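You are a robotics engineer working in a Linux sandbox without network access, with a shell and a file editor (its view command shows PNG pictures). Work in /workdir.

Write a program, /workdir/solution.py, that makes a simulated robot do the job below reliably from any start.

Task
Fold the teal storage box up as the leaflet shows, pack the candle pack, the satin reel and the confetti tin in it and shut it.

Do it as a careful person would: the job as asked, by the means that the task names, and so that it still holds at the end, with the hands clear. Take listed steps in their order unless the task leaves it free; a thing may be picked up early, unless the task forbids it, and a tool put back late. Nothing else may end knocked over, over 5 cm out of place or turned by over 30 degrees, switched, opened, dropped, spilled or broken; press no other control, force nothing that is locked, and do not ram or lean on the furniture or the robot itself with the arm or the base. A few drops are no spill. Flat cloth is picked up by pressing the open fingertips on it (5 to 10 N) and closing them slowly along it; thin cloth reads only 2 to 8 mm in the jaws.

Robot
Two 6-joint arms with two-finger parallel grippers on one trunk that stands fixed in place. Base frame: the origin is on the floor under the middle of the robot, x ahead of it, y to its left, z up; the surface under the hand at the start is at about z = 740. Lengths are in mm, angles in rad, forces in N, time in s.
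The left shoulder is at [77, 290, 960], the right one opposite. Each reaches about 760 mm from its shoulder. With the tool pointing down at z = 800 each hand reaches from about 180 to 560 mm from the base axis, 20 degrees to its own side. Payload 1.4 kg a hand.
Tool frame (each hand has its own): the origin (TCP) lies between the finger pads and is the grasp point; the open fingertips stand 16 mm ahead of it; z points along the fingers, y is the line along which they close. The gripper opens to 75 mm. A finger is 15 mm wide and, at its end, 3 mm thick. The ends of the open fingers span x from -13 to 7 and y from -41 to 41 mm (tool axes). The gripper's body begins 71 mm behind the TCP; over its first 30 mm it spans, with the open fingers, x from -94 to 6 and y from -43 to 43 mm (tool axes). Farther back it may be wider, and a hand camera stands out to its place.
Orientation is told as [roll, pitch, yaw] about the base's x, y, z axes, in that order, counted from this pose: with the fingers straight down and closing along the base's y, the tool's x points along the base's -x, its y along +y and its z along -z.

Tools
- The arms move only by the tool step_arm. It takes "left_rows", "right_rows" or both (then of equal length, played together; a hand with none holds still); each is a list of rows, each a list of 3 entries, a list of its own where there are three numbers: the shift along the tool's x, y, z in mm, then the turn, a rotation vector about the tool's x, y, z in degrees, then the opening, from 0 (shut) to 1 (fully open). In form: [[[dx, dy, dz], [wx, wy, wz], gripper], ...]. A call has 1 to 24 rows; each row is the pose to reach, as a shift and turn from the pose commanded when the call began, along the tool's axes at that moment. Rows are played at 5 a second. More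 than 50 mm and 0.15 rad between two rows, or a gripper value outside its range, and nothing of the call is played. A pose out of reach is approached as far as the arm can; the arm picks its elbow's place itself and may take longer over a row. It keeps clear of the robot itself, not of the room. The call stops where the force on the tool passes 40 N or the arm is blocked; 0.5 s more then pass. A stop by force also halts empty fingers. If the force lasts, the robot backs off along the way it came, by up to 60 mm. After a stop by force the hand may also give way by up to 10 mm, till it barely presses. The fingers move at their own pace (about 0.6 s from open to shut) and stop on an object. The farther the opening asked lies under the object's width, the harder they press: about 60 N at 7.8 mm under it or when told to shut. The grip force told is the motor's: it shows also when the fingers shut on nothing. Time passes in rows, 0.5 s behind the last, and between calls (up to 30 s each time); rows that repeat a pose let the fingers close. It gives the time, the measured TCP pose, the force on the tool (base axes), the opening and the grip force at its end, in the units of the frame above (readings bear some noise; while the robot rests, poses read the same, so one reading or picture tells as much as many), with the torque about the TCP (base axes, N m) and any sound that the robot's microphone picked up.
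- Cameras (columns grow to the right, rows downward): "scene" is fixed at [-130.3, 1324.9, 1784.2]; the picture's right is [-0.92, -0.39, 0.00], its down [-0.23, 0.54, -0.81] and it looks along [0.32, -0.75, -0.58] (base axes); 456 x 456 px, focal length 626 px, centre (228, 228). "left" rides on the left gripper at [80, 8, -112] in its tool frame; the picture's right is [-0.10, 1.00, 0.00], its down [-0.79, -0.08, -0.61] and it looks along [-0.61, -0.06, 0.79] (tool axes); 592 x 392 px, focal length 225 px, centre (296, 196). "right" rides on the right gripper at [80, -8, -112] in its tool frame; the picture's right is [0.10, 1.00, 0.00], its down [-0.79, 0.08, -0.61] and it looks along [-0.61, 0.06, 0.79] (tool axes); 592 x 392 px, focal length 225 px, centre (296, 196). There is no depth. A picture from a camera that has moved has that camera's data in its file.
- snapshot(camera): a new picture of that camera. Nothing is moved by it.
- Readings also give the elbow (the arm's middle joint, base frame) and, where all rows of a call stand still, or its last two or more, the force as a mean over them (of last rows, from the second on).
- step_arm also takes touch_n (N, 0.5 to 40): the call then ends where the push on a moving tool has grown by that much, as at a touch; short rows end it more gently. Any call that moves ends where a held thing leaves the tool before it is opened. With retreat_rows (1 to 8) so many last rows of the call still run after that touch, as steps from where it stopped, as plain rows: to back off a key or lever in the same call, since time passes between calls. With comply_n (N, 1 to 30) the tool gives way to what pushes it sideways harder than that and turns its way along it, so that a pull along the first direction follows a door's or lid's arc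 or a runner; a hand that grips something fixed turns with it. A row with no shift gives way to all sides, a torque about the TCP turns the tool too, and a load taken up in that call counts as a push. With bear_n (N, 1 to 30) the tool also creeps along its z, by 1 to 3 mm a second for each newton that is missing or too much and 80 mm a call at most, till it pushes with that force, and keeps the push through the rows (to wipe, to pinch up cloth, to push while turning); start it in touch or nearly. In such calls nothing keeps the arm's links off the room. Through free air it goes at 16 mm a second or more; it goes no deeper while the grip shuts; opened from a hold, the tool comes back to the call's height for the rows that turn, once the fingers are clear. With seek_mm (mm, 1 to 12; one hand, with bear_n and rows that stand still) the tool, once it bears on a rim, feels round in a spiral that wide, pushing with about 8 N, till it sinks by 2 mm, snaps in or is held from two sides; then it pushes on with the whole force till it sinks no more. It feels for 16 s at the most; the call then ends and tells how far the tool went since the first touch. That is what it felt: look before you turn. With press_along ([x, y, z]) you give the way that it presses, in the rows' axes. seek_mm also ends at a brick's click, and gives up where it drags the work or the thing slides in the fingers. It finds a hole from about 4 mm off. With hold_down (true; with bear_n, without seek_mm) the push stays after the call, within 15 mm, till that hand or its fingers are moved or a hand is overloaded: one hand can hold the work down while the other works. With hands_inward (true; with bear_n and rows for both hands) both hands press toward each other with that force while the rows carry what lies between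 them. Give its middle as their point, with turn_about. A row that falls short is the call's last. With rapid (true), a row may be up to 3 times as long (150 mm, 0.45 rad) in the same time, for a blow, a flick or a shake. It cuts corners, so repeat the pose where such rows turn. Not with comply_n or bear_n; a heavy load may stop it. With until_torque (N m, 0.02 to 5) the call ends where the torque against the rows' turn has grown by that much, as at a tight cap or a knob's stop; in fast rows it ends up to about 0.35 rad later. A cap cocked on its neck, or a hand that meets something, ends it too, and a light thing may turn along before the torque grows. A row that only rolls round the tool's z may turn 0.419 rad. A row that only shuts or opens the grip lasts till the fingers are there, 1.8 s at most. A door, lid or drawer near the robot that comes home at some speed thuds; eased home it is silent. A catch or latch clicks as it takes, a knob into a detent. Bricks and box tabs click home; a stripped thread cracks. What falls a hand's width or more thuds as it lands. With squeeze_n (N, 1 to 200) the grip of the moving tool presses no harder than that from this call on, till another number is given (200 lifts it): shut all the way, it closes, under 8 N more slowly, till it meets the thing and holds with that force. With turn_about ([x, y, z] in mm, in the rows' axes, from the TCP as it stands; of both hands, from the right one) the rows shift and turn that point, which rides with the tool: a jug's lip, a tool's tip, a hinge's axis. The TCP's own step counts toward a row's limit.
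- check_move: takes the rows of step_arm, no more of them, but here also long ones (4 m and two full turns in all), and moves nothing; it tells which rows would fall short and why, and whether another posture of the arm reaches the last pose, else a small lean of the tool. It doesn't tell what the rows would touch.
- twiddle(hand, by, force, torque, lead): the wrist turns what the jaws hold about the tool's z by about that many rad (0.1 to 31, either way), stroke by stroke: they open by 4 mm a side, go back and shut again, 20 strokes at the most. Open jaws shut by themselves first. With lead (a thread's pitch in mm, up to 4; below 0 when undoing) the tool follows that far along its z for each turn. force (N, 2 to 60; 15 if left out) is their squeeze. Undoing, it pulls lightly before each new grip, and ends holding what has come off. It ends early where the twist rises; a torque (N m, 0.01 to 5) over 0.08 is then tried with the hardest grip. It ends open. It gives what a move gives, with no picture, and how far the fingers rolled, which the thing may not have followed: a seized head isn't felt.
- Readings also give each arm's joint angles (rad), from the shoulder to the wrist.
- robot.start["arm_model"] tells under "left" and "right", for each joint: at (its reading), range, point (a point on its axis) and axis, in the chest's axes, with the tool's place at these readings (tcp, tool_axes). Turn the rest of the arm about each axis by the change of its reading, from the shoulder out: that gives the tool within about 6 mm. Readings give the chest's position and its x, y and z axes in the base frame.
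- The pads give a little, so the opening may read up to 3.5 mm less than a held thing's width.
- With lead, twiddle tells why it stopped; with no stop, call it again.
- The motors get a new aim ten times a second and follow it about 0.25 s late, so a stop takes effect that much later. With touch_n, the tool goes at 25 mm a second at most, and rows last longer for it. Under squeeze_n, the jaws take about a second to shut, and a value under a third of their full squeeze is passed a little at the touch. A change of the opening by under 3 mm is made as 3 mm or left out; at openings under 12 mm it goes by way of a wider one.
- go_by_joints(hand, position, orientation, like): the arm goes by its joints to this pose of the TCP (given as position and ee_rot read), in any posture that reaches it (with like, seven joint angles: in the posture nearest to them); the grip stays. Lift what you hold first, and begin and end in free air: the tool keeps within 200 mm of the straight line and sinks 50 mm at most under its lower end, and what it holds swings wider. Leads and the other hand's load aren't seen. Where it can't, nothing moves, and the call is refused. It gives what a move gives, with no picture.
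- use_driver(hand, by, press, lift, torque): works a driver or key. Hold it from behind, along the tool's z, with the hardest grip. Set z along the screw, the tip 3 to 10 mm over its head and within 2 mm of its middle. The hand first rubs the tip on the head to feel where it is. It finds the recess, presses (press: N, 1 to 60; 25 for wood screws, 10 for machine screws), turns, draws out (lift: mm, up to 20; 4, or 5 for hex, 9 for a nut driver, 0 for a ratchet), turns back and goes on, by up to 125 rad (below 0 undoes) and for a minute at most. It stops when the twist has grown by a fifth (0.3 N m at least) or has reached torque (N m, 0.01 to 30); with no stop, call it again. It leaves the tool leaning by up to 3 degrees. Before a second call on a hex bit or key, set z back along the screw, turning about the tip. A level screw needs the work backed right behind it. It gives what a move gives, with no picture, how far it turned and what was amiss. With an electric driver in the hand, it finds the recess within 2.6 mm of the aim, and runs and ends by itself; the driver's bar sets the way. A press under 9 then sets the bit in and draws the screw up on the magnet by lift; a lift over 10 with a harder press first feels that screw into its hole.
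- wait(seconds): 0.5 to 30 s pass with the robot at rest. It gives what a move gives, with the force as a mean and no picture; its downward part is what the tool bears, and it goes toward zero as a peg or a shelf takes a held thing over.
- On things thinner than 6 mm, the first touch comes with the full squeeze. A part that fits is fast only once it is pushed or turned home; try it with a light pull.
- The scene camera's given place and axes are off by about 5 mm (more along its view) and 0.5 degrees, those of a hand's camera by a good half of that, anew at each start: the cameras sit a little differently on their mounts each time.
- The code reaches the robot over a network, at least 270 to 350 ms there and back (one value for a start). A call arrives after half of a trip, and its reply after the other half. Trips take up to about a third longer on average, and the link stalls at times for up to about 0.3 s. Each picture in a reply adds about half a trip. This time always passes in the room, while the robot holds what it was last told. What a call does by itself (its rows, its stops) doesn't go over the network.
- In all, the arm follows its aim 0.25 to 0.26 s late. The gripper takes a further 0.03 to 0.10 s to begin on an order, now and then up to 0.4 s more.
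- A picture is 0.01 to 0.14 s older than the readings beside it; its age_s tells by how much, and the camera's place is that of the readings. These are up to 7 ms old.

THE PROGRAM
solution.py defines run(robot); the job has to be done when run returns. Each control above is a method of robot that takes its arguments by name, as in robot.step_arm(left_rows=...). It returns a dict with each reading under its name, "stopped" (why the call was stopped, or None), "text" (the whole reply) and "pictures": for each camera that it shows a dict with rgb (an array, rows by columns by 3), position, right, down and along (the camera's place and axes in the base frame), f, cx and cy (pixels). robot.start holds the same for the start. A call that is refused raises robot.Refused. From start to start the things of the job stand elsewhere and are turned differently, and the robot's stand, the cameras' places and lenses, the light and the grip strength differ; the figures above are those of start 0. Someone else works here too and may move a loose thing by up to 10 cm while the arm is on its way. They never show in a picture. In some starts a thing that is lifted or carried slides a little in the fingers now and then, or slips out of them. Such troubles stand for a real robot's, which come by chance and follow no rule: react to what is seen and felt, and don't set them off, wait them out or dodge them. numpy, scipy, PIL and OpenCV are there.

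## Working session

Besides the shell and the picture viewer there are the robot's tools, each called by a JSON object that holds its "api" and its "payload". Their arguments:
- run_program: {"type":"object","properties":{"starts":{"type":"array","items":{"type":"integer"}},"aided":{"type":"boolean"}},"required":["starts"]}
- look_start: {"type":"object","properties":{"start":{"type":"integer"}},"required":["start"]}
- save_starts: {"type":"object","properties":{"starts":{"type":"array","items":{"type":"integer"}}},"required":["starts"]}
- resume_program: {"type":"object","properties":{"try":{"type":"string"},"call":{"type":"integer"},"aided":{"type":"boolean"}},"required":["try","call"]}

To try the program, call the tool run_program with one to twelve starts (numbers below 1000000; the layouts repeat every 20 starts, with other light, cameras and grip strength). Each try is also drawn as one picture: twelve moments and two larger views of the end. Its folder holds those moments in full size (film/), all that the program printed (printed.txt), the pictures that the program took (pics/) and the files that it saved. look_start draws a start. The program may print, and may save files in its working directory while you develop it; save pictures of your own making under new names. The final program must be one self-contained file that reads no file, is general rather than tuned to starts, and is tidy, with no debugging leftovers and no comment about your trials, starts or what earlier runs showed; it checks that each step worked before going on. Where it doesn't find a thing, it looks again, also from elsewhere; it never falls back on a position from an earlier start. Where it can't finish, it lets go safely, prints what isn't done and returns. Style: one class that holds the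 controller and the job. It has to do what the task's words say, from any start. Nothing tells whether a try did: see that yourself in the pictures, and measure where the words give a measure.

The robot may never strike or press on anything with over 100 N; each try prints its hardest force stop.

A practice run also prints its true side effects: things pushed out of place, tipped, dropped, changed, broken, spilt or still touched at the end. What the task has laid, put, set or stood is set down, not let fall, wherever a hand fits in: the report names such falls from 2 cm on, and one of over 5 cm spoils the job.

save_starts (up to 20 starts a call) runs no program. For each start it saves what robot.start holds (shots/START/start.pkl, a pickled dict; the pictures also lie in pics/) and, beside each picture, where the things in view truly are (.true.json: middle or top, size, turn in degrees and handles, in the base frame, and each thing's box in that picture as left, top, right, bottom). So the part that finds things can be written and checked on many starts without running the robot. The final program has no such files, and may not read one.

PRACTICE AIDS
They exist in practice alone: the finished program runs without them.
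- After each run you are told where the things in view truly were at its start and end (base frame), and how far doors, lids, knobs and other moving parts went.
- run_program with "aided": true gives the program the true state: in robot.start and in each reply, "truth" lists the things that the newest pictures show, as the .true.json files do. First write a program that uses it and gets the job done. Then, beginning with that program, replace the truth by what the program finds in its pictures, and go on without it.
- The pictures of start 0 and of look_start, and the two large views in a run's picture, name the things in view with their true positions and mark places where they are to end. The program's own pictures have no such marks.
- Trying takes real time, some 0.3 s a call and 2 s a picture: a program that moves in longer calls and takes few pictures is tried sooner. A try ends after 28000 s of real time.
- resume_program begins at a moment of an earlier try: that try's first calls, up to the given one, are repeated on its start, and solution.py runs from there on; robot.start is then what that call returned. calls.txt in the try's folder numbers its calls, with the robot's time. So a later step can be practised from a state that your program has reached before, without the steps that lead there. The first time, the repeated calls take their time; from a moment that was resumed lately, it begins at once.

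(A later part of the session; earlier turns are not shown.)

```bash
cd /workdir && sed -n 420,800p solution.py
```

```text
        """Corner points of convex solids that make up a hand, in its own frame."""
        solids = []
        for sign in (-1, 1):
            for pair in zip(self.FINGER, self.FINGER[1:]):
                solids.append([(x, sign * y, z + margin * (z == 0)) for z, back, thick in pair
                               for x in (back - margin, 6.5 + margin) for y in (gap / 2 - margin, gap / 2 + thick + margin)])
        solids.append([(x, y, z) for x in (-94, 6.5 + margin) for y in (-45 - margin, 45 + margin) for z in (-76 + margin, -100)])
        solids.append([(x, y, z) for x in (-78, -10) for y in (-34, 34) for z in (-100, -230)])
        return np.array(solids, float)

    def take_view(self, hand, picture=None):
        """A hand camera's picture with its tealness and a mask of where the hands hide the scene."""
        view = dict(picture or self.robot.snapshot(camera=hand)["pictures"][hand], hand=hand)
        told = self.told_camera(view) @ self.inverse(self.mount[hand])
        view["joints"] = self.solve_joints(hand, told, self.joints(hand))[0]
        red, green, blue = cv2.split(cv2.GaussianBlur(view["rgb"].astype(np.float32), (0, 0), 0.7))
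        view["teal"] = np.minimum((green + blue) / 2, green * 1.04) - red
        view["purity"] = view["teal"] / (green + 12) * (blue < 1.25 * green + 4)
        view["hidden"] = np.zeros(red.shape, np.float32)
        to_camera = self.inverse(self.camera(view))
        for other in self.HANDS:
            pose = self.inverse(self.lens(hand)) if other == hand else to_camera @ self.true_pose(other, self.joints(other))
            for solid in self.apply(pose, self.hand_solids(self.reading[other + "_finger_gap"], 2.5)):
                if solid[:, 2].max() > 20 and (other == hand or solid[:, 2].min() > 5):
                    corners = self.project(view, solid[solid[:, 2] > 5])
                    cv2.fillConvexPoly(view["hidden"], cv2.convexHull(corners.round().astype(np.int32)), 1.0)
        view["hidden"][int(1.6 * view["cy"]):, int(0.45 * view["cx"]):int(1.55 * view["cx"])] = 1
        view["rays"] = self.sample_rays(view)
        return view

    def edge_model(self, view, state):
        """The edge points that a view should show in a state, with their pixels and outward directions."""
        frames = self.panel_frames(state)
        eye = self.inverse(self.box(state)) @ self.camera(view, state[self.ARM_STATE[view["hand"]]])
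        numbers, points, across, tangents = self.visible_rim(frames, eye[:3, 3])
        to_camera = self.inverse(eye)
        local = self.apply(to_camera, points)
        pixels = self.project(view, local)
        keep = (local[:, 2] > 25) & (np.abs(pixels - (view["cx"], view["cy"])) < (view["cx"] - 3, view["cy"] - 3)).all(1)
        keep[keep] = view["hidden"][pixels[keep, 1].astype(int), pixels[keep, 0].astype(int)] == 0
        pixels, local = pixels[keep], local[keep]
        normals = (self.project(view, local + tangents[keep] @ eye[:3, :3]) - pixels)[:, ::-1] * (1, -1)
        normals /= np.linalg.norm(normals, axis=1, keepdims=True) + 1e-9
        outward = ((self.project(view, local + across[keep] @ eye[:3, :3]) - pixels) * normals).sum(1)
        return {"numbers": numbers[keep], "points": points[keep], "local": local, "pixels": pixels,
                "normals": normals * np.sign(outward)[:, None], "scale": np.abs(outward), "frames": frames, "eye": eye}

    @staticmethod
    def find_edges(view, model, windows):
        """Along each normal, the offset of the likeliest step down from teal, and whether there is one."""
        count = len(model["pixels"])
        if not count:
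            return np.zeros(0), np.zeros(0, bool)
        windows = np.broadcast_to(windows, count)[:, None]
        half = np.ceil(windows.max()) + 2.5
        offsets = np.arange(-half, half + 0.1, 0.5)
        grid = (model["pixels"][:, None] + model["normals"][:, None] * offsets[:, None]).astype(np.float32)
        teal, purity, hidden = (cv2.remap(view[key], grid, None, cv2.INTER_LINEAR, borderValue=border)
                                for key, border in (("teal", 0), ("purity", 0), ("hidden", 1)))
        offsets, slope = offsets[4:-4], teal[:, 2:-6] - teal[:, 6:-2]
        drop = (teal[:, 1:-7] - np.minimum(teal[:, 6:-2], teal[:, 7:-1])) / np.maximum(teal[:, 1:-7], 18)
        valid = (purity[:, :-8] > 0.22) & (hidden[:, :-8] + hidden[:, 8:] == 0) & (drop > 0.35) & (np.abs(offsets) <= windows)
        valid[:, 1:-1] &= (slope[:, 1:-1] >= slope[:, 2:]) & (slope[:, 1:-1] >= slope[:, :-2])
        merit = valid * np.minimum(drop, 0.7) * np.exp(-0.8 * (offsets / windows) ** 2)
        best, rows = np.clip(merit.argmax(1), 1, len(offsets) - 2), np.arange(count)
        before, at, after = slope[rows, best - 1], slope[rows, best], slope[rows, best + 1]
        return offsets[best] + 0.25 * np.clip((before - after) / (before - 2 * at + after + 1e-6), -1, 1), merit[rows, best] > 0

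    def edge_jacobian(self, view, state, model):
        """How each edge point moves along its normal in the picture with each part of the state."""
        local, normals, arm = model["local"], model["normals"], self.ARM_STATE[view["hand"]]
        pull = np.c_[normals, -(normals * local[:, :2]).sum(1) / local[:, 2]] * view["f"] / local[:, 2:]
        camera, box = self.camera(view, state[arm]), self.box(state)
        if "twists" not in view:
            view["twists"] = np.array([self.twist(camera, self.camera(view, state[arm] + step)) / 1e-5
                                       for step in np.eye(24) * 1e-5]).T
        jac = np.zeros((len(local), len(state)))
        in_room, in_box = pull @ camera[:3, :3].T, pull @ model["eye"][:3, :3].T
        jac[:, arm] = -np.c_[in_room, np.cross(local @ camera[:3, :3].T, in_room)] @ view["twists"]
        jac[:, self.BOX_STATE] = np.c_[in_room, np.cross(model["points"] @ box[:3, :3].T, in_room)]
        for i, frame in list(enumerate(model["frames"]))[1:]:
            moved = self.carried[self.rim_owner[model["numbers"]], i]
            lever = model["points"][moved] - self.apply(frame, self.hinge_points[i])
            jac[moved, self.CREASE_STATE + i] = np.cross(lever, in_box[moved]) @ frame[:3, :3] @ self.hinge_axes[i]
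        return jac

    def fit(self, views, state, widths=(24, 16, 10, 6, 4, 3, 2, 2)):
        """Pull a state onto the edges seen, held by the present estimate; gives it and its covariance."""
        cov = self.cov
        for width in widths:
            parts = []
            for view in views:
                model = self.edge_model(view, state)
                jac = self.edge_jacobian(view, state, model)
                slack = 1.2 + 0.6 * model["scale"]
                windows = np.maximum(np.minimum(2.5 * np.sqrt(((jac @ self.cov) * jac).sum(1)) + slack, width), slack)
                offsets, found = self.find_edges(view, model, windows)
                parts.append(np.c_[jac, offsets, windows, np.hypot(1.0, 1.2 * model["scale"])][found])
            parts = np.vstack(parts)
            jac, (offsets, windows, sigmas) = parts[:, :-3], parts[:, -3:].T
            offsets = offsets + jac @ (state - self.state)
            change = state - self.state
            for spread in (1.0, 0.6, 0.4, 0.4):
                weights = 1 / (1 + ((offsets - jac @ change) / (spread * windows)) ** 2) ** 2 / (sigmas ** 2 + (windows / 5) ** 2)
                cov = np.linalg.solve(np.eye(len(state)) + self.cov @ (jac.T * weights) @ jac, self.cov)
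                change = cov @ (jac.T * weights) @ offsets
            state = self.state + change
        return state, (cov + cov.T) / 2

    def support(self, view, state=None, panels=None, slack=1.5):
        """How many of the edge points due in a view are found there, and how many are due."""
        model = self.edge_model(view, self.state if state is None else state)
        found = self.find_edges(view, model, slack + 0.5 * model["scale"])[1]
        if panels:
            found = found[np.isin(self.rim_owner[model["numbers"]], [self.index[p] for p in panels])]
        return int(found.sum()), len(found)

    def age(self, view):
        """The local part of an arm's error fades as the arm moves on."""
        hand = view["hand"]
        kept = 0.9 * np.exp(-np.linalg.norm(view["joints"] - self.seen_at[hand]) / 0.3)
        local = np.arange(self.ARM_STATE[hand].stop - 6, self.ARM_STATE[hand].stop)
        self.state[local] *= kept
        self.cov[local] *= kept
        self.cov[:, local] *= kept
        self.cov[local, local] += (1 - kept ** 2) * np.square(self.ARM_SIGMA[-6:])
        self.seen_at[hand] = view["joints"]

    def expect(self, name, degrees, spread):
        """Start a crease's estimate afresh."""
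        i = self.CREASE_STATE + self.index[name]
        self.cov[i], self.cov[:, i] = 0, 0
        self.state[i], self.cov[i, i] = np.radians(degrees), np.radians(spread) ** 2

    def disturb(self, slide, lift=0.0):
        """Allow that the box has slid or tipped by about so many mm."""
        self.cov[self.BOX_STATE, self.BOX_STATE] += np.diag(np.square([slide, slide, lift, lift / 80, lift / 80, slide / 120]))

    def sample_rays(self, view):
        """A grid of a view's rays, which of them meet teal, and which end too far off for that to be telling."""
        teal, hidden = view["purity"] > 0.25, view["hidden"] > 0
        rows, columns = np.multiply(np.nonzero((teal & ~hidden | ~binary_fill_holes(teal | hidden))[::9, ::9]), 9)
        rays, camera = np.c_[columns - view["cx"], rows - view["cy"], np.full(len(rows), view["f"])], self.camera(view)
        ways = rays @ camera[:3, :3].T
        ends = camera[:3, 3] + ways * (self.TABLE - camera[2, 3]) / np.minimum(ways[:, 2:], -1)
        return rays, teal[rows, columns], (ends[:, 0] > 690) | (np.abs(ends[:, 1] - 100) > 450)

    def mismatch(self, views, state):
        """How badly the box's silhouette in a state covers the teal in some views, from 0 to 1."""
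        wrong, right = 0, 30
        to_panels = np.linalg.inv(self.box(state) @ self.panel_frames(state))
        for view in views:
            rays, teal, far = view["rays"]
            eyes = to_panels @ self.camera(view, state[self.ARM_STATE[view["hand"]]])
            rays = rays @ eyes[:, :3, :3].transpose(0, 2, 1)
            depth = -eyes[:, 2:3, 3] / rays[..., 2]
            hit = self.panel_at(eyes[:, None, :2, 3] + rays[..., :2] * depth[..., None])
            covered = ((hit == np.arange(len(eyes))[:, None]) & (depth > 0)).any(0)
            wrong, right = wrong + np.where(covered, ~teal, teal & ~far).sum(), right + (covered & teal).sum()
        return wrong / (wrong + right)

    def search(self, views, state, place=True, creases=()):
        """Vary the box's place on the table and some creases, one at a time, for the best silhouette."""
        spans = {self.CREASE_STATE + self.index[name]: 1.2 for name in creases}
        if place:
            spans.update(zip(self.BOX_STATE.start + np.array([0, 1, 5]), (100, 100, 0.4)))
        for zoom in (1, 0.6, 0.4, 0.25, 0.15, 0.08):
            for i, span in spans.items():
                trials = state + np.outer((0, 1, -1, 2, -2, 3, -3, 4, -4), np.eye(len(state))[i]) * span * zoom / 4
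                state = min(trials, key=lambda trial: self.mismatch(views, trial) + 0.01 * abs(trial[i] - self.state[i]) / span)
        return state

    def agreement(self, views, state):
        """How well a state explains some views: the share of its edges found, less its silhouette's mismatch."""
        found, due = np.sum([self.support(view, state) for view in views], axis=0)
        return (found + 15) / (due + 25) - self.mismatch(views, state)

    def observe(self, hands, creases=()):
        """Update the estimate from new pictures. Where they agree badly with it, search for a box that no hand holds
        and for the angles of some creases. Gives how far the box then turned out to be from where it was thought."""
        views = self.views = [self.take_view(hand) for hand in hands]
        for view in views:
            self.age(view)
        best, before, moved = self.fit(views, self.state), self.box(), 0.0
        merit = self.agreement(views, best[0])
        if creases or (merit < 0.55 and not self.holding):
            self.state = self.search(views, self.state, not self.holding, creases)
            self.disturb(0 if self.holding else 12)
            for name in creases:
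                self.expect(name, self.angle(name), 8)
            other = self.fit(views, self.state)
            if self.agreement(views, other[0]) > merit + 0.12:
                best, moved = other, np.linalg.norm(self.twist(before, self.box(other[0]))[:2])
        self.state, self.cov = best
        return moved

    def look(self, *hands, creases=()):
        if self.observe(hands, creases) > 25:
            raise RuntimeError("the box has shifted")
        return self.views

    def overhead(self, view, image, height, cell):
        """An image laid out on a level plane, rows along x from 100 and columns along y from -500."""
        x, y = np.meshgrid(np.arange(100, 800, cell), np.arange(-500, 600, cell), indexing="ij")
        local = self.apply(self.inverse(self.camera(view)), np.stack([x, y, np.full(x.shape, height)], -1))
        return cv2.remap(image, self.project(view, local).astype(np.float32), None, cv2.INTER_LINEAR) * (local[..., 2] > 20)

    def locate_blank(self, view):
        """Search the table for the flat blank's outline and fit it; tells whether it is there."""
        cell, size = 5.0, 125
        vote = np.where(view["purity"] > 0.25, 1, -1).astype(np.float32) * (1 - view["hidden"])
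        table = np.pad(self.overhead(view, vote, self.TABLE + self.CARD, cell), size // 2).astype(np.float32)
        x, y = (np.indices((size, size)) - size // 2) * cell
        best = (-np.inf,)
        for yaw in np.radians(np.arange(-270, 90, 4)):
            shape = self.panel_at(np.stack([x * np.cos(yaw) + y * np.sin(yaw), y * np.cos(yaw) - x * np.sin(yaw)], -1)) >= 0
            shape = shape.astype(np.float32)
            merit = cv2.matchTemplate(table, 2 * shape - cv2.dilate(shape, np.ones((7, 7))), cv2.TM_CCORR)
            _, top, _, (column, row) = cv2.minMaxLoc(merit)
            best = max(best, (top, 100 + row * cell, -500 + column * cell, yaw))
        self.state[self.BOX_STATE] = (best[1], best[2], self.TABLE, 0, 0, best[3])
        self.disturb(20)
        state, cov = self.fit([view], self.state)
        found, due = self.support(view, state)
        if found < max(80, 0.5 * due):
            return False
        self.state, self.cov = state, cov
        return True

    def fit_lens(self, view):
        """Refine where the camera sits on its hand from the outline of the open fingers."""
        hand = view["hand"]
        half = self.reading[hand + "_finger_gap"] / 2
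        points, tangents, outward = [], [], []
        for sign in (-1, 1):
            for start, end, count, side in self.FINGER_OUTLINE:
                line = (np.linspace(start, end, count) + (0, half, 0)) * (1, sign, 1)
                points += list(line)
                tangents += [(line[-1] - line[0]) * 0.01] * count
                outward += [np.multiply(side, (1, sign, 1))] * count
        points = np.array(points)
        light = cv2.GaussianBlur(view["rgb"][..., 1].astype(np.float32), (0, 0), 0.7)
        arm = self.ARM_STATE[hand]
        state = self.state
        for width in (14, 10, 6, 4, 2, 2):
            lens = self.lens(hand, state[arm])
            pixels, ahead, beside = (self.project(view, self.apply(self.inverse(lens), points + step))
                                     for step in (0, tangents, outward))
            normals = (ahead - pixels)[:, ::-1] * (1, -1)
            normals *= (np.sign(((beside - pixels) * normals).sum(1)) / np.linalg.norm(normals, axis=1))[:, None]
            offsets = np.arange(-width - 1, width + 1.1, 0.25)
            grid = (pixels[:, None] + normals[:, None] * offsets[:, None]).astype(np.float32)
            profile = cv2.remap(light, grid, None, cv2.INTER_CUBIC)
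            rise = profile[:, 8:] - profile[:, :-8]
            contrast = rise / (profile[:, :-8] + 10)
            contrast[:, 1:-1] *= (rise[:, 1:-1] >= rise[:, 2:]) & (rise[:, 1:-1] >= rise[:, :-2])
            jac = np.zeros((len(points), len(state)))
            for i in range(12, 18):
                nudged = self.inverse(self.lens(hand, state[arm] + np.eye(24)[i] * 1e-4))
                jac[:, arm.start + i] = ((self.project(view, self.apply(nudged, points)) - pixels) * normals).sum(1) / 1e-4
            change = state - self.state
            seen = offsets[5 + contrast[:, 1:-1].argmax(1)] + jac @ change
            for spread in (1.0, 0.5, 0.3):
                weights = (contrast[:, 1:-1].max(1) > 0.12) / (1 + ((seen - jac @ change) / (spread * width)) ** 2) ** 2
                cov = np.linalg.solve(np.eye(len(state)) + self.cov @ (jac.T * weights) @ jac, self.cov)
                change = cov @ (jac.T * weights) @ seen
            state = self.state + change
        if (weights > 0.3).mean() < 0.65:
            return False
        self.state, self.cov = state, (cov + cov.T) / 2
        return True

    def survey(self):
        """Find the blank, and learn the arms' errors by viewing it from several sides."""
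        views = [self.take_view(hand, self.reading["pictures"].get(hand)) for hand in self.HANDS]
        for view in views:
            self.fit_lens(view)
        found = self.locate_blank(views[0])
        for left, right in ((((340, 240, 900), -50, 10), ((370, -20, 900), 60, 15)), (((330, 200, 850), 0, 0), ((340, 0, 840), 20, 25)),
                            (((430, 280, 840), -95, 30), ((420, 40, 850), 100, 25, 60))):
            room = self.inverse(self.box())
            self.move(150, 1, left=room @ self.grip(*left), right=room @ self.grip(*right))
            found = found or any(self.locate_blank(self.take_view(hand)) for hand in self.HANDS)
            if found:
                self.observe(self.HANDS)
        if not found:
            raise RuntimeError("the blank is not to be seen")
        self.home(*self.HANDS)
        self.observe(self.HANDS)

    # ------------------------------------------------------------------ handling card

    @staticmethod
    def sprung(degrees):
        """The angle that a crease springs back to from the farthest it was folded."""
        return max(0.0, 0.6 * degrees - 8, degrees - 60.5)

    def folded(self, angles):
        """The present state with some creases at other angles."""
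        state = self.state.copy()
        for name, degrees in angles.items():
            state[self.CREASE_STATE + self.index[name]] = np.radians(degrees)
        return state

    def swing(self, name, degrees):
        """The move that folds a panel by so much more about its crease."""
        i = self.index[name]
        frame = self.panel_frames()[i]
        return self.about(frame[:3, :3] @ self.hinge_axes[i] * np.radians(degrees), self.apply(frame, self.hinge_points[i]))

    def place(self, x, y, yaw=-90.0, height=0.0, tilt=0.0, roll=0.0):
        """A state of the box: over the table by a height, its front raised by a tilt and its right side by a roll."""
        lean = self.rot([0, 0, np.radians(yaw)]) @ np.radians([-tilt, -roll, 0])
        return np.array([x, y, self.TABLE + height, lean[0], lean[1], np.radians(yaw)])

    def askew(self):
        """By how many degrees the box is turned from lying square to the robot."""
        return np.degrees(self.state[self.BOX_STATE][5]) + 90

    def curled(self, hand):
        """Whether the side flap of a hand has already been rolled."""
        return self.angle(hand + " inner") > 30

    def lies_flat(self):
        """Take it that the box lies on the table."""
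        level = self.BOX_STATE.start + np.arange(2, 5)
        self.state[level], self.cov[level], self.cov[:, level] = (self.TABLE, 0, 0), 0, 0

    def reachable(self, hand, pose):
        return self.reach(hand, pose)[1] < 1

    def gap_now(self, hand):
        return self.reading[hand + "_finger_gap"]

    def pause(self, hand, rows=2):
        self.play({hand: [(self.aim[hand], self.gap[hand], self.push[hand])] * rows})

    def await_jaws(self, hand):
        """Wait until the fingers have come to rest; gives their gap."""
        for _ in range(8):
            before = self.gap_now(hand)
            self.pause(hand)
            if abs(self.gap_now(hand) - before) < 0.5:
                break
        return self.gap_now(hand)

    def holds_card(self, hand):
        return 0.8 < self.gap_now(hand) < 11

    def on_panel(self, hand, joints, state):
        """The pose of a hand as seen from the panel that it holds."""
        panel = self.box(state) @ self.panel_frames(state)[self.index[self.holding[hand]]]
        return self.inverse(panel) @ self.true_pose(hand, joints, state[self.ARM_STATE[hand]])

    def feel(self, hand, held=None):
        """Correct the estimate by a held panel: it lies in the plane of the pads, and stays where it was gripped."""
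        joints = self.joints(hand)

        def misfit(state):
            pose = self.on_panel(hand, joints, state)
            slip = [] if held is None else self.twist(held, pose)[[0, 1, 5]] / (2, 2, 0.03)
            return np.r_[pose[2, [0, 2, 3]] / (0.025, 0.04, 1.5), slip]

        error = misfit(self.state)
        jac = np.array([misfit(self.state + step) - error for step in np.eye(len(self.state)) * 1e-4]).T / 1e-4
        gain = self.cov @ jac.T @ np.linalg.inv(jac @ self.cov @ jac.T + np.eye(len(error)))
        self.state, self.cov = self.state - gain @ error, self.cov - gain @ jac @ self.cov

    def grasp(self, hand, name, degrees):
        """Make sure that the shut fingers hold a panel, which then stands at about this angle."""
        self.await_jaws(hand)
        if not self.holds_card(hand):
            raise RuntimeError(f"the {hand} hand missed the {name} panel")
        self.holding[hand] = name
        self.expect(name, degrees, 6)
        self.disturb(8)
        self.feel(hand)

    def reshape(self, place=None, angles=None, press=None):
        """With the hands that hold panels, bring the box to a place and creases to angles; each may press down."""
        start, goal = self.state.copy(), self.folded(angles or {})
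```

```bash
cd /workdir && sed -n 800,1130p solution.py
```

```text
        start, goal = self.state.copy(), self.folded(angles or {})
        goal[self.BOX_STATE] = start[self.BOX_STATE] if place is None else place
        states = np.linspace(start, goal, int(np.abs(goal - start)[self.CREASE_STATE:].max() / 0.2) + 2)[1:]
        held = {hand: self.on_panel(hand, self.joints(hand), start) for hand in self.holding}
        self.move(60, 1, **{hand: [(self.inverse(self.box()) @ self.box(state) @ self.panel_frames(state)[self.index[name]] @ held[hand],
                                    0, np.array([0, 0, -(press or {}).get(hand, 0.0)])) for state in states]
                            for hand, name in self.holding.items()})
        self.state = goal
        for name in self.holding.values():
            self.expect(name, self.angle(name), 5)
        self.disturb(8, 8)
        if goal[self.BOX_STATE][2] == self.TABLE:
            self.lies_flat()
        for hand, name in self.holding.items():
            if not self.holds_card(hand):
                raise RuntimeError(f"the {name} panel slipped from the {hand} hand")
            self.feel(hand, held[hand])

    def let_go(self, hand, gap=40.0, back=45.0):
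        pose = self.where(hand)
        self.holding.pop(hand, None)
        self.move(80, 0, {"squeeze_n": 200}, **{hand: [(pose, gap), pose, pose @ self.shift(z=-back)]})

    def home(self, *hands):
        """Take hands to where they overlook the box, each from its own side."""
        room, y = self.inverse(self.box()), np.clip(self.box()[1, 3], 20, 165)
        spots = {"left": self.grip((365, y + 240, 875), -70, 14), "right": self.grip((370, y - 275, 870), 82, 25)}
        self.move(170, 1, **{hand: (room @ spots[hand], self.FULL_GAP) for hand in hands})
        for hand in hands:
            self.resync(hand)

    # ------------------------------------------------------------------ front and back wall

    def pinch_front(self):
        """With one fingertip on the base and the other at the front wall's edge, squeeze and tilt the hand.

        A nearly flat wall rides up with the hand and keeps part of that; a steeper one folds up between the fingers.
        """
        def rolled(degrees, gap, z=1.5):
            return self.grip((-55, inner, z), 0, -degrees, 90) @ self.shift(y=-gap / 2)

        start = self.angle("front")
        press = np.array([0, 0, -16.5 if start < 31 else -11.0])
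        inner = min(14 - 61 * np.cos(np.radians(start)), -42)
        self.move(120, left=[(rolled(-2.5, 75, z), 75) for z in (70, 24 + 0.7 * start)])
        self.look("left")
        self.move(30, left=[rolled(-2.5, 75, -1), (rolled(-2.5, 75, 0), 75, 0.6 * press)])
        self.move(30, 3, left=(rolled(-2.5, 69, 0), 66, 0.6 * press))
        self.move(60, 3, {"squeeze_n": 11}, left=(rolled(-2.5, 66, 0), 48 if start < 15 else 0, press))
        gap = self.gap_now("left")
        inner, gap = self.where("left")[1, 3] + gap / 2, gap if start < 22 else min(gap, 30)
        roll = max([10] + [a for a in range(12, 46 if start < 15 else 38, 2) if self.reachable("left", rolled(a + 2, gap))])
        self.move(45, 15, left=[(rolled(a, gap), self.gap["left"], press) for a in np.linspace(0, roll, 4)[1:]])
        held = self.gap_now("left")
        self.move(50, 0, {"squeeze_n": 200}, left=[(rolled(roll, held + 10, 10), held + 10),
                                                    (rolled(0.6 * roll, 60, 16), 75), rolled(0, 60, 75)])
        self.expect("front", 66 if self.holds_card("left") else max(start, self.sprung(start + roll) if held > 50 else 8), 8)
        self.disturb(6)
        self.look("left", "right", creases=["front"])

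    def front_grip(self, degrees, lean):
        """Pose in which the left hand holds the front wall flat between the pads when it stands at an angle."""
        return self.swing("front", degrees - 90) @ self.grip((-18 if self.curled("left") else -45, -56.5, 36.4), 0, lean)

    def take_front(self, lean):
        degrees = max(self.angle("front"), 68)
        held = self.front_grip(degrees, lean)
        around = self.frame(held[:3, :3], self.front_grip(self.angle("front"), lean)[:3, 3])
        self.move(140, left=(self.shift(0, -22, 40) @ around, 44))
        self.look("left")
        self.move(50, 3, left=[around, (held, 0)])
        self.grasp("left", "front", degrees)

    def hold_front(self):
        """Have the left hand hold the front wall upright, leaning out of the way, with the box square on the table."""
        if "left" not in self.holding:
            if not self.reachable("left", self.shift(0, -22, 40) @ self.front_grip(68, 40)):
                self.take_front(5)
                self.reshape(self.place(385, 160))
                self.let_go("left", 44, 25)
            self.take_front(35)
        for _ in range(3):
            self.reshape(self.place(385, 160), {"front": self.UPRIGHT}, {"left": 2})
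            self.look("left", "right")
            if abs(self.angle("front") - self.UPRIGHT) < 2:
                break

    def raise_front(self):
        for _ in range(8):
            if self.angle("front") > 50:
                return
            self.pinch_front()
        raise RuntimeError("the front wall does not come up")

    def raise_back(self):
        """With the blank held up by its front wall, take the back wall by its right ear and fold it well over."""
        self.hold_front()
        self.reshape(self.place(370, 165, -100, 104, 8), {"front": 55})
        self.look("left", "right")
        start = max(self.angle("back"), 38)
        held = self.swing("back", start - 90) @ self.grip((124, 56.5, 30), 180, 68)
        around = self.frame(held[:3, :3], self.apply(self.swing("back", self.angle("back") - start), held[:3, 3]))
        self.move(140, right=[(self.shift(110, 0, 50) @ around, 44), self.shift(45, 10) @ around])
        self.look("right")
        self.move(50, 3, right=[around, (around, 32), (held, 0)])
        self.disturb(0, 4)
        self.grasp("right", "back", start - 2)
        self.look("left", "right")
        self.reshape(self.place(375, 160, -95, 85, 14), {"back": 90}, {"left": -1.5, "right": 1.5})
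        self.look("left", "right")
        self.reshape(self.place(385, 160, -88, 85, 18), {"back": 149, "front": 49}, {"left": -2, "right": 2})
        self.pause("right", 36)
        self.reshape(self.place(385, 160, -90, 18, 0, 12), {"back": 86, "front": 67})
        self.look("left", "right")
        self.let_go("right")
        self.reshape(self.place(385, 160), {"front": 85})
        self.home("right")
        self.expect("back", 76, 8)
        self.look("left", "right")
        if self.angle("back") < 68:
            raise RuntimeError("the back wall sprang back too far")

    # ------------------------------------------------------------------ side walls

    def poke(self, name, spot, degrees, attitude, clear=0.0, **others):
        """Pose, gap and force with which the shut fingertips hold a spot of a panel at an angle from outside."""
        i = self.index[name]
        frame = self.panel_frames(self.folded({name: degrees, **others}))[i]
        inward = frame[:3, 2]
        tip = max((attitude[:3, :3] @ (x, y, 0) for x in (-5, 6.5) for y in (-1.8, 1.8)), key=inward.dot)
        point = self.apply(frame, (*spot, -self.CARD / 2 - clear - inward @ tip))
        lever = (spot - self.hinge_points[i, :2]) @ self.panels[name][1]
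        length = np.ptp(np.array(self.panels[name][3]) @ self.hinge_axes[i, :2])
        force = 0 if clear else self.CREASE_STIFFNESS * length * (degrees - self.sprung(degrees)) / lever
        return self.frame(attitude[:3, :3], point), 0, force * inward

    def fold_ear(self, hand, wall):
        """Push an ear far into the box and hold it there, so that it stays turned in."""
        name, side = f"{hand} {wall} ear", self.SIDE[hand]
        spot, first, last = map(np.array, self.EARS[name])

        def at(degrees, clear=0.0):
            return self.poke(name, spot, degrees, self.grip((0, 0, 0), *(first + (last - first) * degrees / 140)), clear)

        start, away = self.angle(name), self.shift(45 * side, 0, 30)
        self.move(150, **{hand: [(away @ at(start, 28)[0], 0), at(start, 28)]})
        self.move(60, 2, **{hand: [at(a) for a in np.linspace(start, 148, 9)]})
        for _ in range(4):
            short = max(side * (self.where(hand) - at(148)[0])[0, 3] - 1.5, 0)
            self.move(30, 3, **{hand: (self.shift(-side * min(short, 10)) @ self.aimed(hand), 0, self.push[hand])})
        self.move(90, **{hand: [at(115, 1), at(95, 1), at(75, 12)]})
        self.move(150, **{hand: away @ self.aimed(hand)})
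        self.expect(name, 90, 6)
        self.expect(wall, self.angle(wall), 5)
        self.disturb(7)
        self.look("left", "right", creases=[name])

    def fold_right_ears(self):
        self.hold_front()
        self.fold_ear("right", "front")
        self.fold_ear("right", "back")

    def ear_grip(self, y, z):
        return self.grip((91, y, z), 90, 38)

    def draw_ear_down(self):
        """With both right ears pinched lightly, slide down the front one and take the back one along.

        Tells whether the back wall then stands upright.
        """
        for _ in range(4):
            self.creep("right", self.apply(self.swing("back", self.UPRIGHT - self.angle("back")), self.where("right")[:3, 3]))
            self.expect("back", self.UPRIGHT - 1, 4)
            self.look("left", "right")
            if self.angle("back") > self.UPRIGHT - 3:
                return self.angle("back") < self.UPRIGHT + 1.4
        return False

    def hold_ears(self):
        """Pinch the tips of both right ears together: one hand then keeps the front and the back wall upright."""
        if "right" in self.holding:
            return
        if "left" not in self.holding:
            self.hold_front()
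        self.move(140, right=[(self.shift(50) @ self.ear_grip(-10, 100), 44), self.ear_grip(-10, 75)])
        self.look("left", "right")
        ear, drawn = (self.swing("back", degrees - 90) @ self.grip((91, 30, 27), 90, 46) for degrees in (self.angle("back"), 86))
        self.move(70, 2, {"squeeze_n": 200}, right=[ear, (ear, 0)])
        self.move(60, 1, right=[drawn, drawn, (drawn, 36), self.ear_grip(12, 23)])
        self.expect("back", 77, 5)
        self.look("left", "right")
        for _ in range(6):
            self.move(60, right=[(self.where("right"), 22), self.ear_grip(12, 23)])
            self.move(60, 3, {"squeeze_n": 2.5}, right=(self.ear_grip(12, 23), 0))
            if self.await_jaws("right") < 5 and self.reading["right_gripper_force"] < 11 and self.draw_ear_down():
                break
        else:
            raise RuntimeError("the back wall does not follow its ear")
        self.move(25, 3, {"squeeze_n": 200}, right=self.where("right"))
        self.move(25, right=(self.where("right"), 0, np.array([0, 0, -6.0])))
        self.holding["right"] = "right back ear"
        self.let_go("left")
        self.move(150, left=[self.shift(z=40) @ self.aimed("left"), self.grip((-190, -30, 120), 30, 30)])
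        self.expect("right front ear", 89, 2)
        self.expect("right back ear", 89, 2)
        self.disturb(3)
        self.check_walls()

    def check_walls(self):
        """Look; while the right hand holds the ears, make sure that neither has slipped from it."""
        walls = ("front", "back") if "right" in self.holding else ()
        for name in walls:
            self.expect(name, self.UPRIGHT, 10)
        self.look("left", "right", creases=walls)
        if walls and (not self.holds_card("right") or min(map(self.angle, walls)) < 82):
            raise RuntimeError("the right ears are not both held")

    def fold_left_ears(self):
        self.hold_ears()
        self.move(150, left=(self.grip((-210, 50, 90), 80, 50, 10), 0))
        self.fold_ear("left", "back")
        self.move(150, left=self.grip((-200, -20, 90), 50, 40, 40))
        self.fold_ear("left", "front")

    def roll_side(self, hand):
        """Lift a side flap and lead it over the ears with one finger while the other backs its outer wall."""
        side, holder = self.SIDE[hand], next(iter(self.holding))
        x, y = self.state[self.BOX_STATE][:2]

        def led(out, z, lean, gap, force=(0, 0)):
            attitude = self.rot([0, np.radians(lean) * side, 0]) @ self.grip((0, 0, 0), 90, 31)[:3, :3]
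            return (self.frame(attitude, (out * side, -4, z)) @ self.shift(y=-side * gap / 2), gap,
                    np.array([force[0] * side, 0, force[1]]))

        curled = self.curled(hand)
        self.reshape(self.place(x, y) if curled else self.place(x, y, -90, 19, 0, 12 * side))
        flat = self.inverse(self.box()) @ self.frame(self.rot([0, 0, -np.pi / 2]), (x, y, self.TABLE))
        self.move(150, **{hand: (flat @ led(255, 110, 48, 0)[0], 0)})
        self.look("left", "right")
        self.move(70, **{hand: [flat @ led(out, z, 50, 0)[0] for out, z in ((240, 45), (200, 32))]})
        self.reshape(self.place(x, y), press={holder: 4})
        rising = ((150, 80, 69), (106, 80, 69), (68, 90, 69)) if curled else ((180, 70, 0), (150, 97, 30), (112, 108, 69), (76, 102, 69))
        self.move(45, **{hand: [led(out, z, 50, gap) for out, z, gap in rising]})
        for name, degrees in zip(("outer", "top", "inner"), (65, 35, 65) if curled else (87, 20, 10)):
            self.expect(f"{hand} {name}", degrees, 10)
        self.check_walls()
        self.clicks = 0
        self.move(50, **{hand: [led(49, 86, 48, 70, (-2, -0.5)), led(43, 64, 32, 62, (-1.5, -1.5)), led(48, 44, 16, 50, (0, -2.5)),
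                                led(58, 26, 2, 39, (0, -2.5)), led(68, 16, 0, 29, (0, -1.5))]})
        for _ in range(3):
            self.move(30, 4, **{hand: led(90, 21, 0, 0)})
            if not 13 < self.await_jaws(hand) < 30:
                break
            self.move(40, **{hand: [led(66, 24, 0, 33), led(68, 12, 0, 29, (0, -1))]})
        self.lock_side(hand)

    def lock_side(self, hand):
        """Pinch the rolled wall, then tilt the hand so that the inner finger drives the tabs into their slots."""
        side, rolled = self.SIDE[hand], 6.5 < self.gap_now(hand) < 13
        wall = {f"{hand} outer": 90, f"{hand} top": 81, f"{hand} inner": 99, f"{hand} front ear": 90, f"{hand} back ear": 90}
        for name, degrees in wall.items():
            self.expect(name, degrees, 0.5)
        if not rolled:
            raise RuntimeError(f"the {hand} wall did not roll over the ears")
        for _ in range(4):
            held = self.where(hand)
            for degrees in (0, 6, 12, 14):
                if self.clicks < 2:
                    tilted = self.about([0, -np.radians(degrees) * side, 0], held[:3, 3] + (0, 0, 18)) @ held
                    self.move(30, 3, {"squeeze_n": 8}, **{hand: (tilted, 0, np.array([2.0 * side, 0, -4]) * (degrees > 0))})
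            self.let_go(hand, 28, 0)
            self.move(50, **{hand: self.side_grip(hand)})
            if self.clicks >= 2:
                break
            self.move(40, 4, **{hand: (self.side_grip(hand), 0)})
        self.let_go(hand, 30, 60)
        self.expect("front", self.UPRIGHT, 1)
        self.expect("back", self.UPRIGHT, 2)
        self.look("left", "right")
        if not self.clicks:
            raise RuntimeError(f"the tabs of the {hand} wall did not click")
        self.unlocked -= {"front", "back", *wall}

    def side_grip(self, hand):
        return self.grip((90 * self.SIDE[hand], -4, 24), 90, 31)

    def hold_side(self):
        """Have the left hand hold the box by its finished left wall."""
        if "left" not in self.holding:
            self.move(140, left=(self.side_grip("left") @ self.shift(z=-60), 36))
            self.move(60, 3, {"squeeze_n": 30}, left=[self.side_grip("left"), (self.side_grip("left"), 0)])
            self.grasp("left", "left back ear", 90)

    def close_left(self):
        self.hold_ears()
        self.roll_side("left")

    def close_right(self):
        self.hold_side()
        if "right" in self.holding:
            self.let_go("right", 30, 20)
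            self.move(120, right=[self.shift(x, -10, 58) @ self.aimed("right") for x in (0, 60)])
            self.expect("right front ear", 85, 4)
            self.expect("right back ear", 85, 4)
        self.look("left", "right")
        self.roll_side("right")

    def present_box(self):
        """Set the box where the right hand reaches into it, and stand back to watch it."""
        self.hold_side()
        self.move(150, right=self.shift(150, -20, 30) @ self.side_grip("right") @ self.shift(z=-60))
        self.reshape(self.place(390, 90))
        self.let_go("left", 30, 60)
        self.move(150, left=self.shift(-60, 0, 30) @ self.aimed("left"))
        self.home("left")
        self.disturb(4)
        self.look("left", "right")

    def keep_box_ready(self):
        if np.linalg.norm(self.box()[:2, 3] - (390, 90)) > 40 or abs(self.askew()) > 15:
            self.present_box()

    # ------------------------------------------------------------------ the goods

    def patches(self, view, name):
        """The outlines of the largest patches of a good's colour in a view."""
        rgb = cv2.GaussianBlur(view["rgb"].astype(np.float32), (0, 0), 0.8)
        white = np.median(rgb[rgb.min(2) >= np.percentile(rgb.min(2), 85)], axis=0)
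        hue, saturation, value = cv2.split(cv2.cvtColor(rgb / white, cv2.COLOR_RGB2HSV))
        its_hue, palest = self.GOODS[name]["colour"]
        mask = (np.abs(hue - its_hue) < 18) & (saturation > palest) & (value > 0.12) & (view["hidden"] == 0)
```

```bash
cd /workdir && sed -n 1130,1450p solution.py
```

```text
        mask = (np.abs(hue - its_hue) < 18) & (saturation > palest) & (value > 0.12) & (view["hidden"] == 0)
        mask = cv2.morphologyEx(mask.astype(np.uint8), cv2.MORPH_CLOSE, np.ones((7, 7)))
        mask = cv2.morphologyEx(mask, cv2.MORPH_OPEN, np.ones((3, 3)))
        contours = cv2.findContours(mask, cv2.RETR_EXTERNAL, cv2.CHAIN_APPROX_NONE)[0]
        return [c[:, 0] for c in sorted(contours, key=cv2.contourArea)[:-5:-1] if cv2.contourArea(c) > 60]

    def sighted(self, view, pixel, height):
        """The point of the room that a pixel shows at a height."""
        camera = self.camera(view)
        ray = camera[:3, :3] @ np.r_[pixel - (view["cx"], view["cy"]), view["f"]]
        return camera[:3, 3] + ray * (height - camera[2, 3]) / min(ray[2], -1)

    def fit_good(self, name, view, contour):
        """The place (x, y and yaw in the room) that gives a good this outline, and by how many mm it misfits."""
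        good = self.GOODS[name]
        plan = np.multiply([(1, 1), (1, -1), (-1, 1), (-1, -1)] if good["oblong"] else self.COMPASS, good["half size"])
        solid = np.array([(x, y, z) for x, y in plan for z in good["heights"]])
        extremes = contour[(contour @ self.COMPASS.T).argmax(0)]
        free = cv2.dilate(view["hidden"], np.ones((5, 5)), borderValue=1)[extremes[:, 1], extremes[:, 0]] == 0
        to_camera, guess = self.inverse(self.camera(view)), self.sighted(view, extremes.mean(0), self.FLOOR + 12)

        def misfit(place):
            local = self.apply(to_camera @ self.frame(self.rot([0, 0, place[2]]), (*place[:2], self.FLOOR)), solid)
            beyond = (self.project(view, local) @ self.COMPASS.T).max(0) - (extremes * self.COMPASS).sum(1) - 1
            return np.where(free, beyond, np.minimum(beyond, 0)) * local[:, 2].mean() / view["f"]

        best = min((least_squares(misfit, (*guess[:2], yaw), loss="soft_l1", x_scale=(9, 9, 0.3), max_nfev=25)
                    for yaw in ((-1.6, -0.6, 0.5) if good["oblong"] else (0,))), key=lambda fit: fit.cost)
        return best.x, np.abs(best.fun).sum() / free.sum() if free.mean() > 0.55 else np.inf

    def spot_good(self, name, view):
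        """Where a view shows a good, as x, y and yaw (degrees) in the box frame, or None."""
        for contour in self.patches(view, name):
            (x, y, yaw), misfit = self.fit_good(name, view, contour)
            if misfit < 3.5 and 235 < x < 720 and abs(y) < 600:
                return np.r_[self.apply(self.inverse(self.box()), (x, y, self.FLOOR))[:2], np.degrees(yaw) + 90 - self.askew()]
        return None

    def over_good(self, spot, lean, height=0.0, back=0.0):
        """Hand pose that takes a good lying at x, y and yaw, or waits above and before it."""
        heading = self.frame(self.rot([0, 0, np.radians(spot[2])]), (*spot[:2], self.FLOOR - self.TABLE))
        return heading @ self.grip((0, 4 - back, 7.5 + height), 90, lean)

    @staticmethod
    def within_walls(point):
        return abs(point[0]) < 90 and abs(point[1]) < 56

    def find_good(self, name):
        """Look for a good outside the box from one place after another; gives its place or None."""
        for x, y, facing in ((345, -175, 0), (430, -200, 0), (380, -300, -10), (320, -130, 30)):
            self.move(170, 1, right=(self.inverse(self.box()) @ self.grip((x, y, 865), facing), self.FULL_GAP))
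            spot = self.spot_good(name, self.look("right")[0])
            if spot is not None and not self.within_walls(spot):
                return spot
        return None

    def pick_good(self, name, spot):
        """Close in on a good until two looks in a row agree on its place, and lift it.

        Gives that place and how much higher than usual the good is held, so as not to pinch the tray's rim with it.
        """
        good = self.GOODS[name]

        def headed(spot):
            if spot is None:
                raise RuntimeError(f"the {name} has gone from its place")
            return np.r_[spot[:2], (spot[2] + 70) % 180 - 70 if good["oblong"] else -self.askew()]

        nearer = headed(spot)
        for _ in range(4):
            self.move(150, 1, right=self.over_good(nearer, 14, 55, 12))
            spot = headed(self.spot_good(name, self.look("right")[0]))
            self.move(120, 1, right=self.over_good(spot, good["lean"], 28))
            self.settle("right")
            nearer = headed(self.spot_good(name, self.take_view("right")))
            if np.linalg.norm((nearer - spot) * (1, 0.6, 0.5)) < 9:
                break
        else:
            raise RuntimeError(f"the place of the {name} is unclear")
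        for higher in (0, 5, 9):
            self.move(50, 1, right=self.over_good(spot, good["lean"], higher))
            self.settle("right")
            self.move(100, 4, {"squeeze_n": 25}, right=(self.aimed("right"), 0))
            if self.await_jaws("right") < good["gap"] + 1.6:
                break
            self.move(80, 2, right=(self.aimed("right"), self.FULL_GAP))
        self.move(80, right=self.over_good(spot, good["lean"], 30))
        self.check_load(name)
        return spot, higher

    def check_load(self, name):
        if not 38 < self.gap_now("right") < 56:
            raise RuntimeError(f"the {name} is not in the hand")

    def set_down(self, pose):
        """Lower the held good until it bears on what is under it, and open the fingers a little."""
        self.move(30, 1, right=[self.shift(z=3) @ pose, (self.shift(z=-1) @ pose, 0, np.array([0, 0, -2.0]))])
        self.move(40, 3, right=(self.aimed("right"), self.gap_now("right") + 9))
        self.move(90, 0, {"squeeze_n": 200}, right=self.shift(z=25) @ pose)

    def carry_in(self, name, spot, higher):
        """Lower the held good into the box and slide it toward the back wall; if that fails, put it back."""
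        def over(along, across, height):
            return self.over_good((along, across, 0), lean, height + higher)

        (x, landing, y), lean = self.GOODS[name]["slot"], self.GOODS[name]["lean"]
        source = self.box() @ self.over_good(spot, lean, higher)
        try:
            self.disturb(3)
            self.observe(["left"])
            self.move(130, right=[over(215, -24, 36), over(140, -24, 80)])
            self.check_load(name)
            self.move(110, 1, right=over(x, -24, 78))
            self.check_load(name)
            self.observe(self.HANDS)
            self.move(60, right=[over(x, np.clip(landing, -22, 8), 68), over(x, min(landing, 12), 35), over(x, landing, 6)])
        except self.troubles:
            self.check_load(name)
            source, pose = self.inverse(self.box()) @ source, self.where("right")
            self.move(100, right=[self.shift(z=90 - pose[2, 3]) @ pose, self.shift(z=80) @ source, self.shift(z=10) @ source])
            self.set_down(source)
            raise
        self.set_down(over(x, y, 0))
        self.move(90, right=over(x, -24, 80))

    def stow_good(self, name):
        """Fetch a good, set it down in the box and see that it lies there."""
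        self.keep_box_ready()
        spot = self.find_good(name)
        if spot is not None:
            self.carry_in(name, *self.pick_good(name, spot))
        self.move(120, 1, right=(self.over_good((15, -36, 0), 20, 88), self.FULL_GAP))
        self.disturb(6)
        view, to_box = self.look("right")[0], self.inverse(self.box())
        self.move(150, right=self.over_good((215, -36, 0), 20, 90))
        tops = [self.sighted(view, contour.mean(0), self.FLOOR + 20) for contour in self.patches(view, name)]
        if not any(self.within_walls(self.apply(to_box, top)) for top in tops):
            raise RuntimeError(f"the {name} is not {'to be found' if spot is None else 'in the box'}")

    # ------------------------------------------------------------------ the lid

    def take_flaps(self, **names):
        """Take hold of flaps of the upright lid, each hand from its own side."""
        held = {}
        for hand, name in names.items():
            side, (x, y, lean) = self.SIDE[hand], (57, 256, 90) if name == "tuck" else (115, 178, 49)
            upright = self.panel_frames()[self.index[name]] @ self.frame(self.rot([-np.pi / 2, 0, 0]), (x * side, y, 0))
            held[hand] = upright @ self.grip((0, 0, 0), 90 + 90 * side, lean)
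        self.move(150, **{hand: (pose @ self.shift(z=-65), 44) for hand, pose in held.items()})
        self.look("left", "right")
        self.move(50, 3, **{hand: [pose, (pose, 0)] for hand, pose in held.items()})
        for hand, name in names.items():
            self.grasp(hand, name, self.angle(name))

    def crease_lid(self):
        """Fold each wing well over, and the tuck forward, while the other hand holds the lid by a wing."""
        self.keep_box_ready()
        self.take_flaps(left="left wing", right="right wing")
        self.reshape(self.place(400, 90), {"right wing": 115})
        self.look("left", "right")
        self.reshape(angles={"right wing": 55, "left wing": 115})
        self.look("left", "right")
        self.reshape(self.place(410, 160), {"left wing": 56})
        self.let_go("right", 30, 60)
        self.take_flaps(right="tuck")
        self.reshape(angles={"tuck": 97})
        self.look("left", "right")
        self.reshape(self.place(410, 50), {"tuck": 48})
        self.let_go("right", 30, 70)
        self.let_go("left", 30, 60)
        self.disturb(5)
        self.look("left", "right")

    def wings_in(self):
        return self.angle("lid") > 28 and min(self.angle("left wing"), self.angle("right wing")) > 80

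    def enter_wings(self):
        """On each side, push the wing in with one finger and tip the lid with the other until the wings are inside the walls."""
        def astride(hand, lid, degrees, gap, press=0.0, clear=0.0):
            side, name = self.SIDE[hand], hand + " wing"
            attitude = self.rot([np.radians(0.75 * lid), 0, 0]) @ self.grip((0, 0, 0), 90 + 98 * side, 58)[:3, :3]
            tip = self.poke(name, ((82 + min(gap, 37)) * side, 196), max(degrees, self.angle(name)), attitude, lid=lid)[0]
            return self.shift(clear * side) @ tip @ self.shift(y=-side * gap / 2), gap, press * np.array([0, -0.3, -1])

        def both(*stages):
            return {hand: [astride(hand, *stage) for stage in stages] for hand in self.HANDS}

        lid = self.angle("lid")
        self.move(150, **both((lid, 0, 50, 0, 35), (lid, 0, 50, 0, 20)))
        self.look("left", "right")
        self.move(40, 1, **both((lid, 0, 50), (lid, 80, 50), (lid, 100, 50), (lid, 108, 37)))
        self.move(40, 3, **both((20, 108, 37, 2), (40, 108, 36, 3), (55, 108, 32, 3), (63, 108, 30, 3)))
        self.move(40, **both((62, 88, 31, 1), (62, 88, 31, 1, 8)))
        self.move(80, **both((60, 88, 50, 0, 40)))
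        self.expect("lid", 44, 8)
        self.expect("back", 90.5, 1)
        self.expect("left wing", 88, 2)
        self.expect("right wing", 88, 2)
        self.disturb(12)
        self.look("left", "right", creases=("lid", "left wing", "right wing"))
        if not self.wings_in():
            raise RuntimeError("the wings are not inside the walls")
        self.unlocked -= {"left wing", "right wing"}

    def tuck_in(self):
        """With the left hand behind the box, fold the tuck under with one finger and push the lid down with the other."""
        def astride(lid, tuck, force=(0, 0), down=38, clear=(0, 0)):
            frames = self.panel_frames(self.folded({"lid": lid, "tuck": tuck}))
            on_tuck = self.apply(frames[self.index["tuck"]], (10, 228 + down, -self.CARD / 2 - clear[0]))
            on_lid = self.apply(frames[self.index["lid"]], (10, 210, -self.CARD / 2 - clear[1]))
            _, y, z = on_lid - on_tuck
            attitude = self.rot([np.arctan2(z, y), 0, 0]) @ self.grip((0, 0, 0), 180, 35)[:3, :3]
            return self.frame(attitude, (on_tuck + on_lid) / 2) @ self.shift(z=-3.5), np.hypot(y, z), np.r_[0, force]

        if not self.wings_in():
            self.enter_wings()
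        fence, (pose, gap, _) = self.grip((0, 61, 42), 40, 40, -15), astride(self.angle("lid"), self.angle("tuck"), clear=(0, 25))
        self.move(150, left=[(self.shift(-125, 15, 45) @ fence, 0), self.shift(0, 16) @ fence],
                  right=[(self.shift(110, 0, 40) @ pose, gap), self.shift(z=30) @ pose])
        self.look("left", "right")
        lid, tuck = self.angle("lid"), self.angle("tuck")
        stages = [astride(lid, tuck, clear=(0, 25)), astride(max(lid, 44), max(tuck, 74), (0.5, -1.5), clear=(0, 15)),
                  astride(46, 94, (2, -1.5)), astride(48, 110, (2.8, -1)), astride(53, 120, (2.9, -1.3)),
                  astride(63, 116, (2.7, -2.2)), astride(70, 108, (1.5, -3), 32), astride(76, 101, (0, -3), 14, (18, 0))]
        self.move(25, 1, left=[(fence, 0, force * (0, -0.8, 0)) for _, _, force in stages], right=stages)
        self.move(70, left=self.shift(0, 16) @ fence, right=self.shift(z=55) @ self.aimed("right"))
        self.move(150, left=self.shift(-120, 16, 40) @ fence)
        self.home("left", "right")
        self.expect("lid", 74, 5)
        self.expect("tuck", 101, 3)
        self.disturb(12)
        self.look("left", "right", creases=("lid", "tuck"))
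        if self.angle("lid") < 62 or self.angle("tuck") < 85:
            raise RuntimeError("the tuck is not inside the front wall")
        self.unlocked.clear()

    def press_lid(self):
        def at(lid, clear=0.0):
            return self.poke("lid", (0, 210), lid, self.grip((0, 0, 0), 150, 25), clear)[0]

        start = self.angle("lid")
        self.move(150, right=(at(start, 30), 0))
        self.look("left", "right")
        self.move(30, 20, right=[at(start), (at(max(start, 80)), 0, np.array([0, 0, -3.0])), (at(91), 0, np.array([0, 0, -5.0]))])
        bottomed = self.where("right")[2, 3] < 69
        self.move(40, right=[at(90), at(90, 40)])
        self.home("right")
        self.expect("lid", 90, 6)
        self.expect("tuck", 89, 1)
        self.disturb(5)
        self.look("left", "right")
        if not bottomed or self.angle("lid") < 84:
            raise RuntimeError("the lid is not down")

    # ------------------------------------------------------------------ the job

    def withdraw(self):
        """Set down what is held, let go, take both hands clear and see how the box stands."""
        self.holding = {hand: name for hand, name in self.holding.items() if self.holds_card(hand)}
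        x, y, z = self.box()[:3, 3]
        if self.holding and z > self.TABLE + 5:
            with suppress(*self.troubles):
                if len(self.holding) > 1:
                    self.let_go("right")
            with suppress(*self.troubles):
                self.reshape(self.place(x, y))
        self.lies_flat()
        for hand in sorted(self.HANDS, key=self.holding.__contains__):
            with suppress(*self.troubles):
                self.let_go(hand, min(self.gap_now(hand) + 25, self.FULL_GAP), 30)
            with suppress(*self.troubles):
                pose = self.where(hand)
                lifted = self.shift(z=max(95 - pose[2, 3], 0)) @ pose
                self.move(100, **{hand: [lifted, self.shift(200 * self.SIDE[hand] - pose[0, 3]) @ lifted]})
            with suppress(*self.troubles):
                self.home(hand)
        self.holding = {}
        self.disturb(10)
        loose = sorted(self.unlocked)
        for name in loose:
            self.expect(name, min(self.angle(name), self.KEPT[name.split()[-1]]), 8)
        self.observe(self.HANDS, loose)

    def run(self):
        steps = {"find the blank": self.survey,
                 "raise the front wall": self.raise_front,
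                 "raise the back wall": self.raise_back,
                 "fold the right ears in": self.fold_right_ears,
                 "fold the left ears in": self.fold_left_ears,
                 "roll and lock the left wall": self.close_left,
                 "roll and lock the right wall": self.close_right,
                 "set the box ready": self.present_box,
                 **{f"pack the {name}": partial(self.stow_good, name) for name in self.GOODS},
                 "crease the flaps of the lid": self.crease_lid,
                 "put the wings in": self.enter_wings,
                 "put the tuck in": self.tuck_in,
                 "shut the lid": self.press_lid}
        for number, (name, step) in enumerate(steps.items()):
            if not self.attempt(name, step):
                print("Not done:", "; ".join(list(steps)[number:]))
                return
        print("The box is folded, packed and shut.")

    def attempt(self, name, step, tries=4):
        """Do a step; where it goes wrong, stand back, look and begin it again. Tells whether it is done."""
        for _ in range(tries):
            try:
                step()
                return True
            except self.troubles as trouble:
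                print(f"Trying to {name}: {trouble}")
                self.withdraw()
        return False


def run(robot):
    BoxPacker(robot).run()
```

```bash
cd /workdir && cat build.py && tail -c 200 parts/20_arm.py | cat -A | tail -3; head -3 parts/30_blank.py; head -3 parts/40_see.py; tail -3 parts/30_blank.py | cat -A | cut -c1-150; python3 -m pyflakes solution.py 2>&1 | head; awk 'length>125' solution.py | wc -l
```

```text
#!/usr/bin/env python3
"""build.py exp.py [try call]  |  build.py final"""
import sys,glob,pickle,base64
src=''.join(open(f).read() for f in sorted(glob.glob('/workdir/parts/*.py')))
open('/workdir/dev/core.py','w').write(src)
if len(sys.argv)<2: sys.exit()
if sys.argv[1]=='final':
    src=src.rstrip()+'\n\n\ndef run(robot):\n    BoxPacker(robot).run()\n'
else:
    saved=''
    if len(sys.argv)>2: saved=base64.b64encode(pickle.load(open(glob.glob(f'/workdir/runs/{sys.argv[2]}*')[0]+'/states.pkl','rb'))[int(sys.argv[3])]).decode()
    src+=f'\nSAVED={saved!r}\n'+open('/workdir/dev/harness.py').read()+open('/workdir/dev/common.py').read()+open(sys.argv[1]).read()
compile(src,'s','exec'); open('/workdir/solution.py','w').write(src)
ts(hand)$
            self.drag[hand] = np.where(np.abs(short) > 0.003, np.sign(short), self.drag[hand])$
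            self.play({hand: [(self.aim[hand], self.gap[hand], self.push[hand])]}, 0.5 * short)$
    # ------------------------------------------------------------------ the blank

    def build_blank(self):
    # ------------------------------------------------------------------ seeing

    def told_camera(self, picture):
            shown[behind[self.panel_at(hits) == i]] = False$
        return np.flatnonzero(shown), points[shown], across[shown], tangents[shown]$
$
python3.13: No module named pyflakes
20
```

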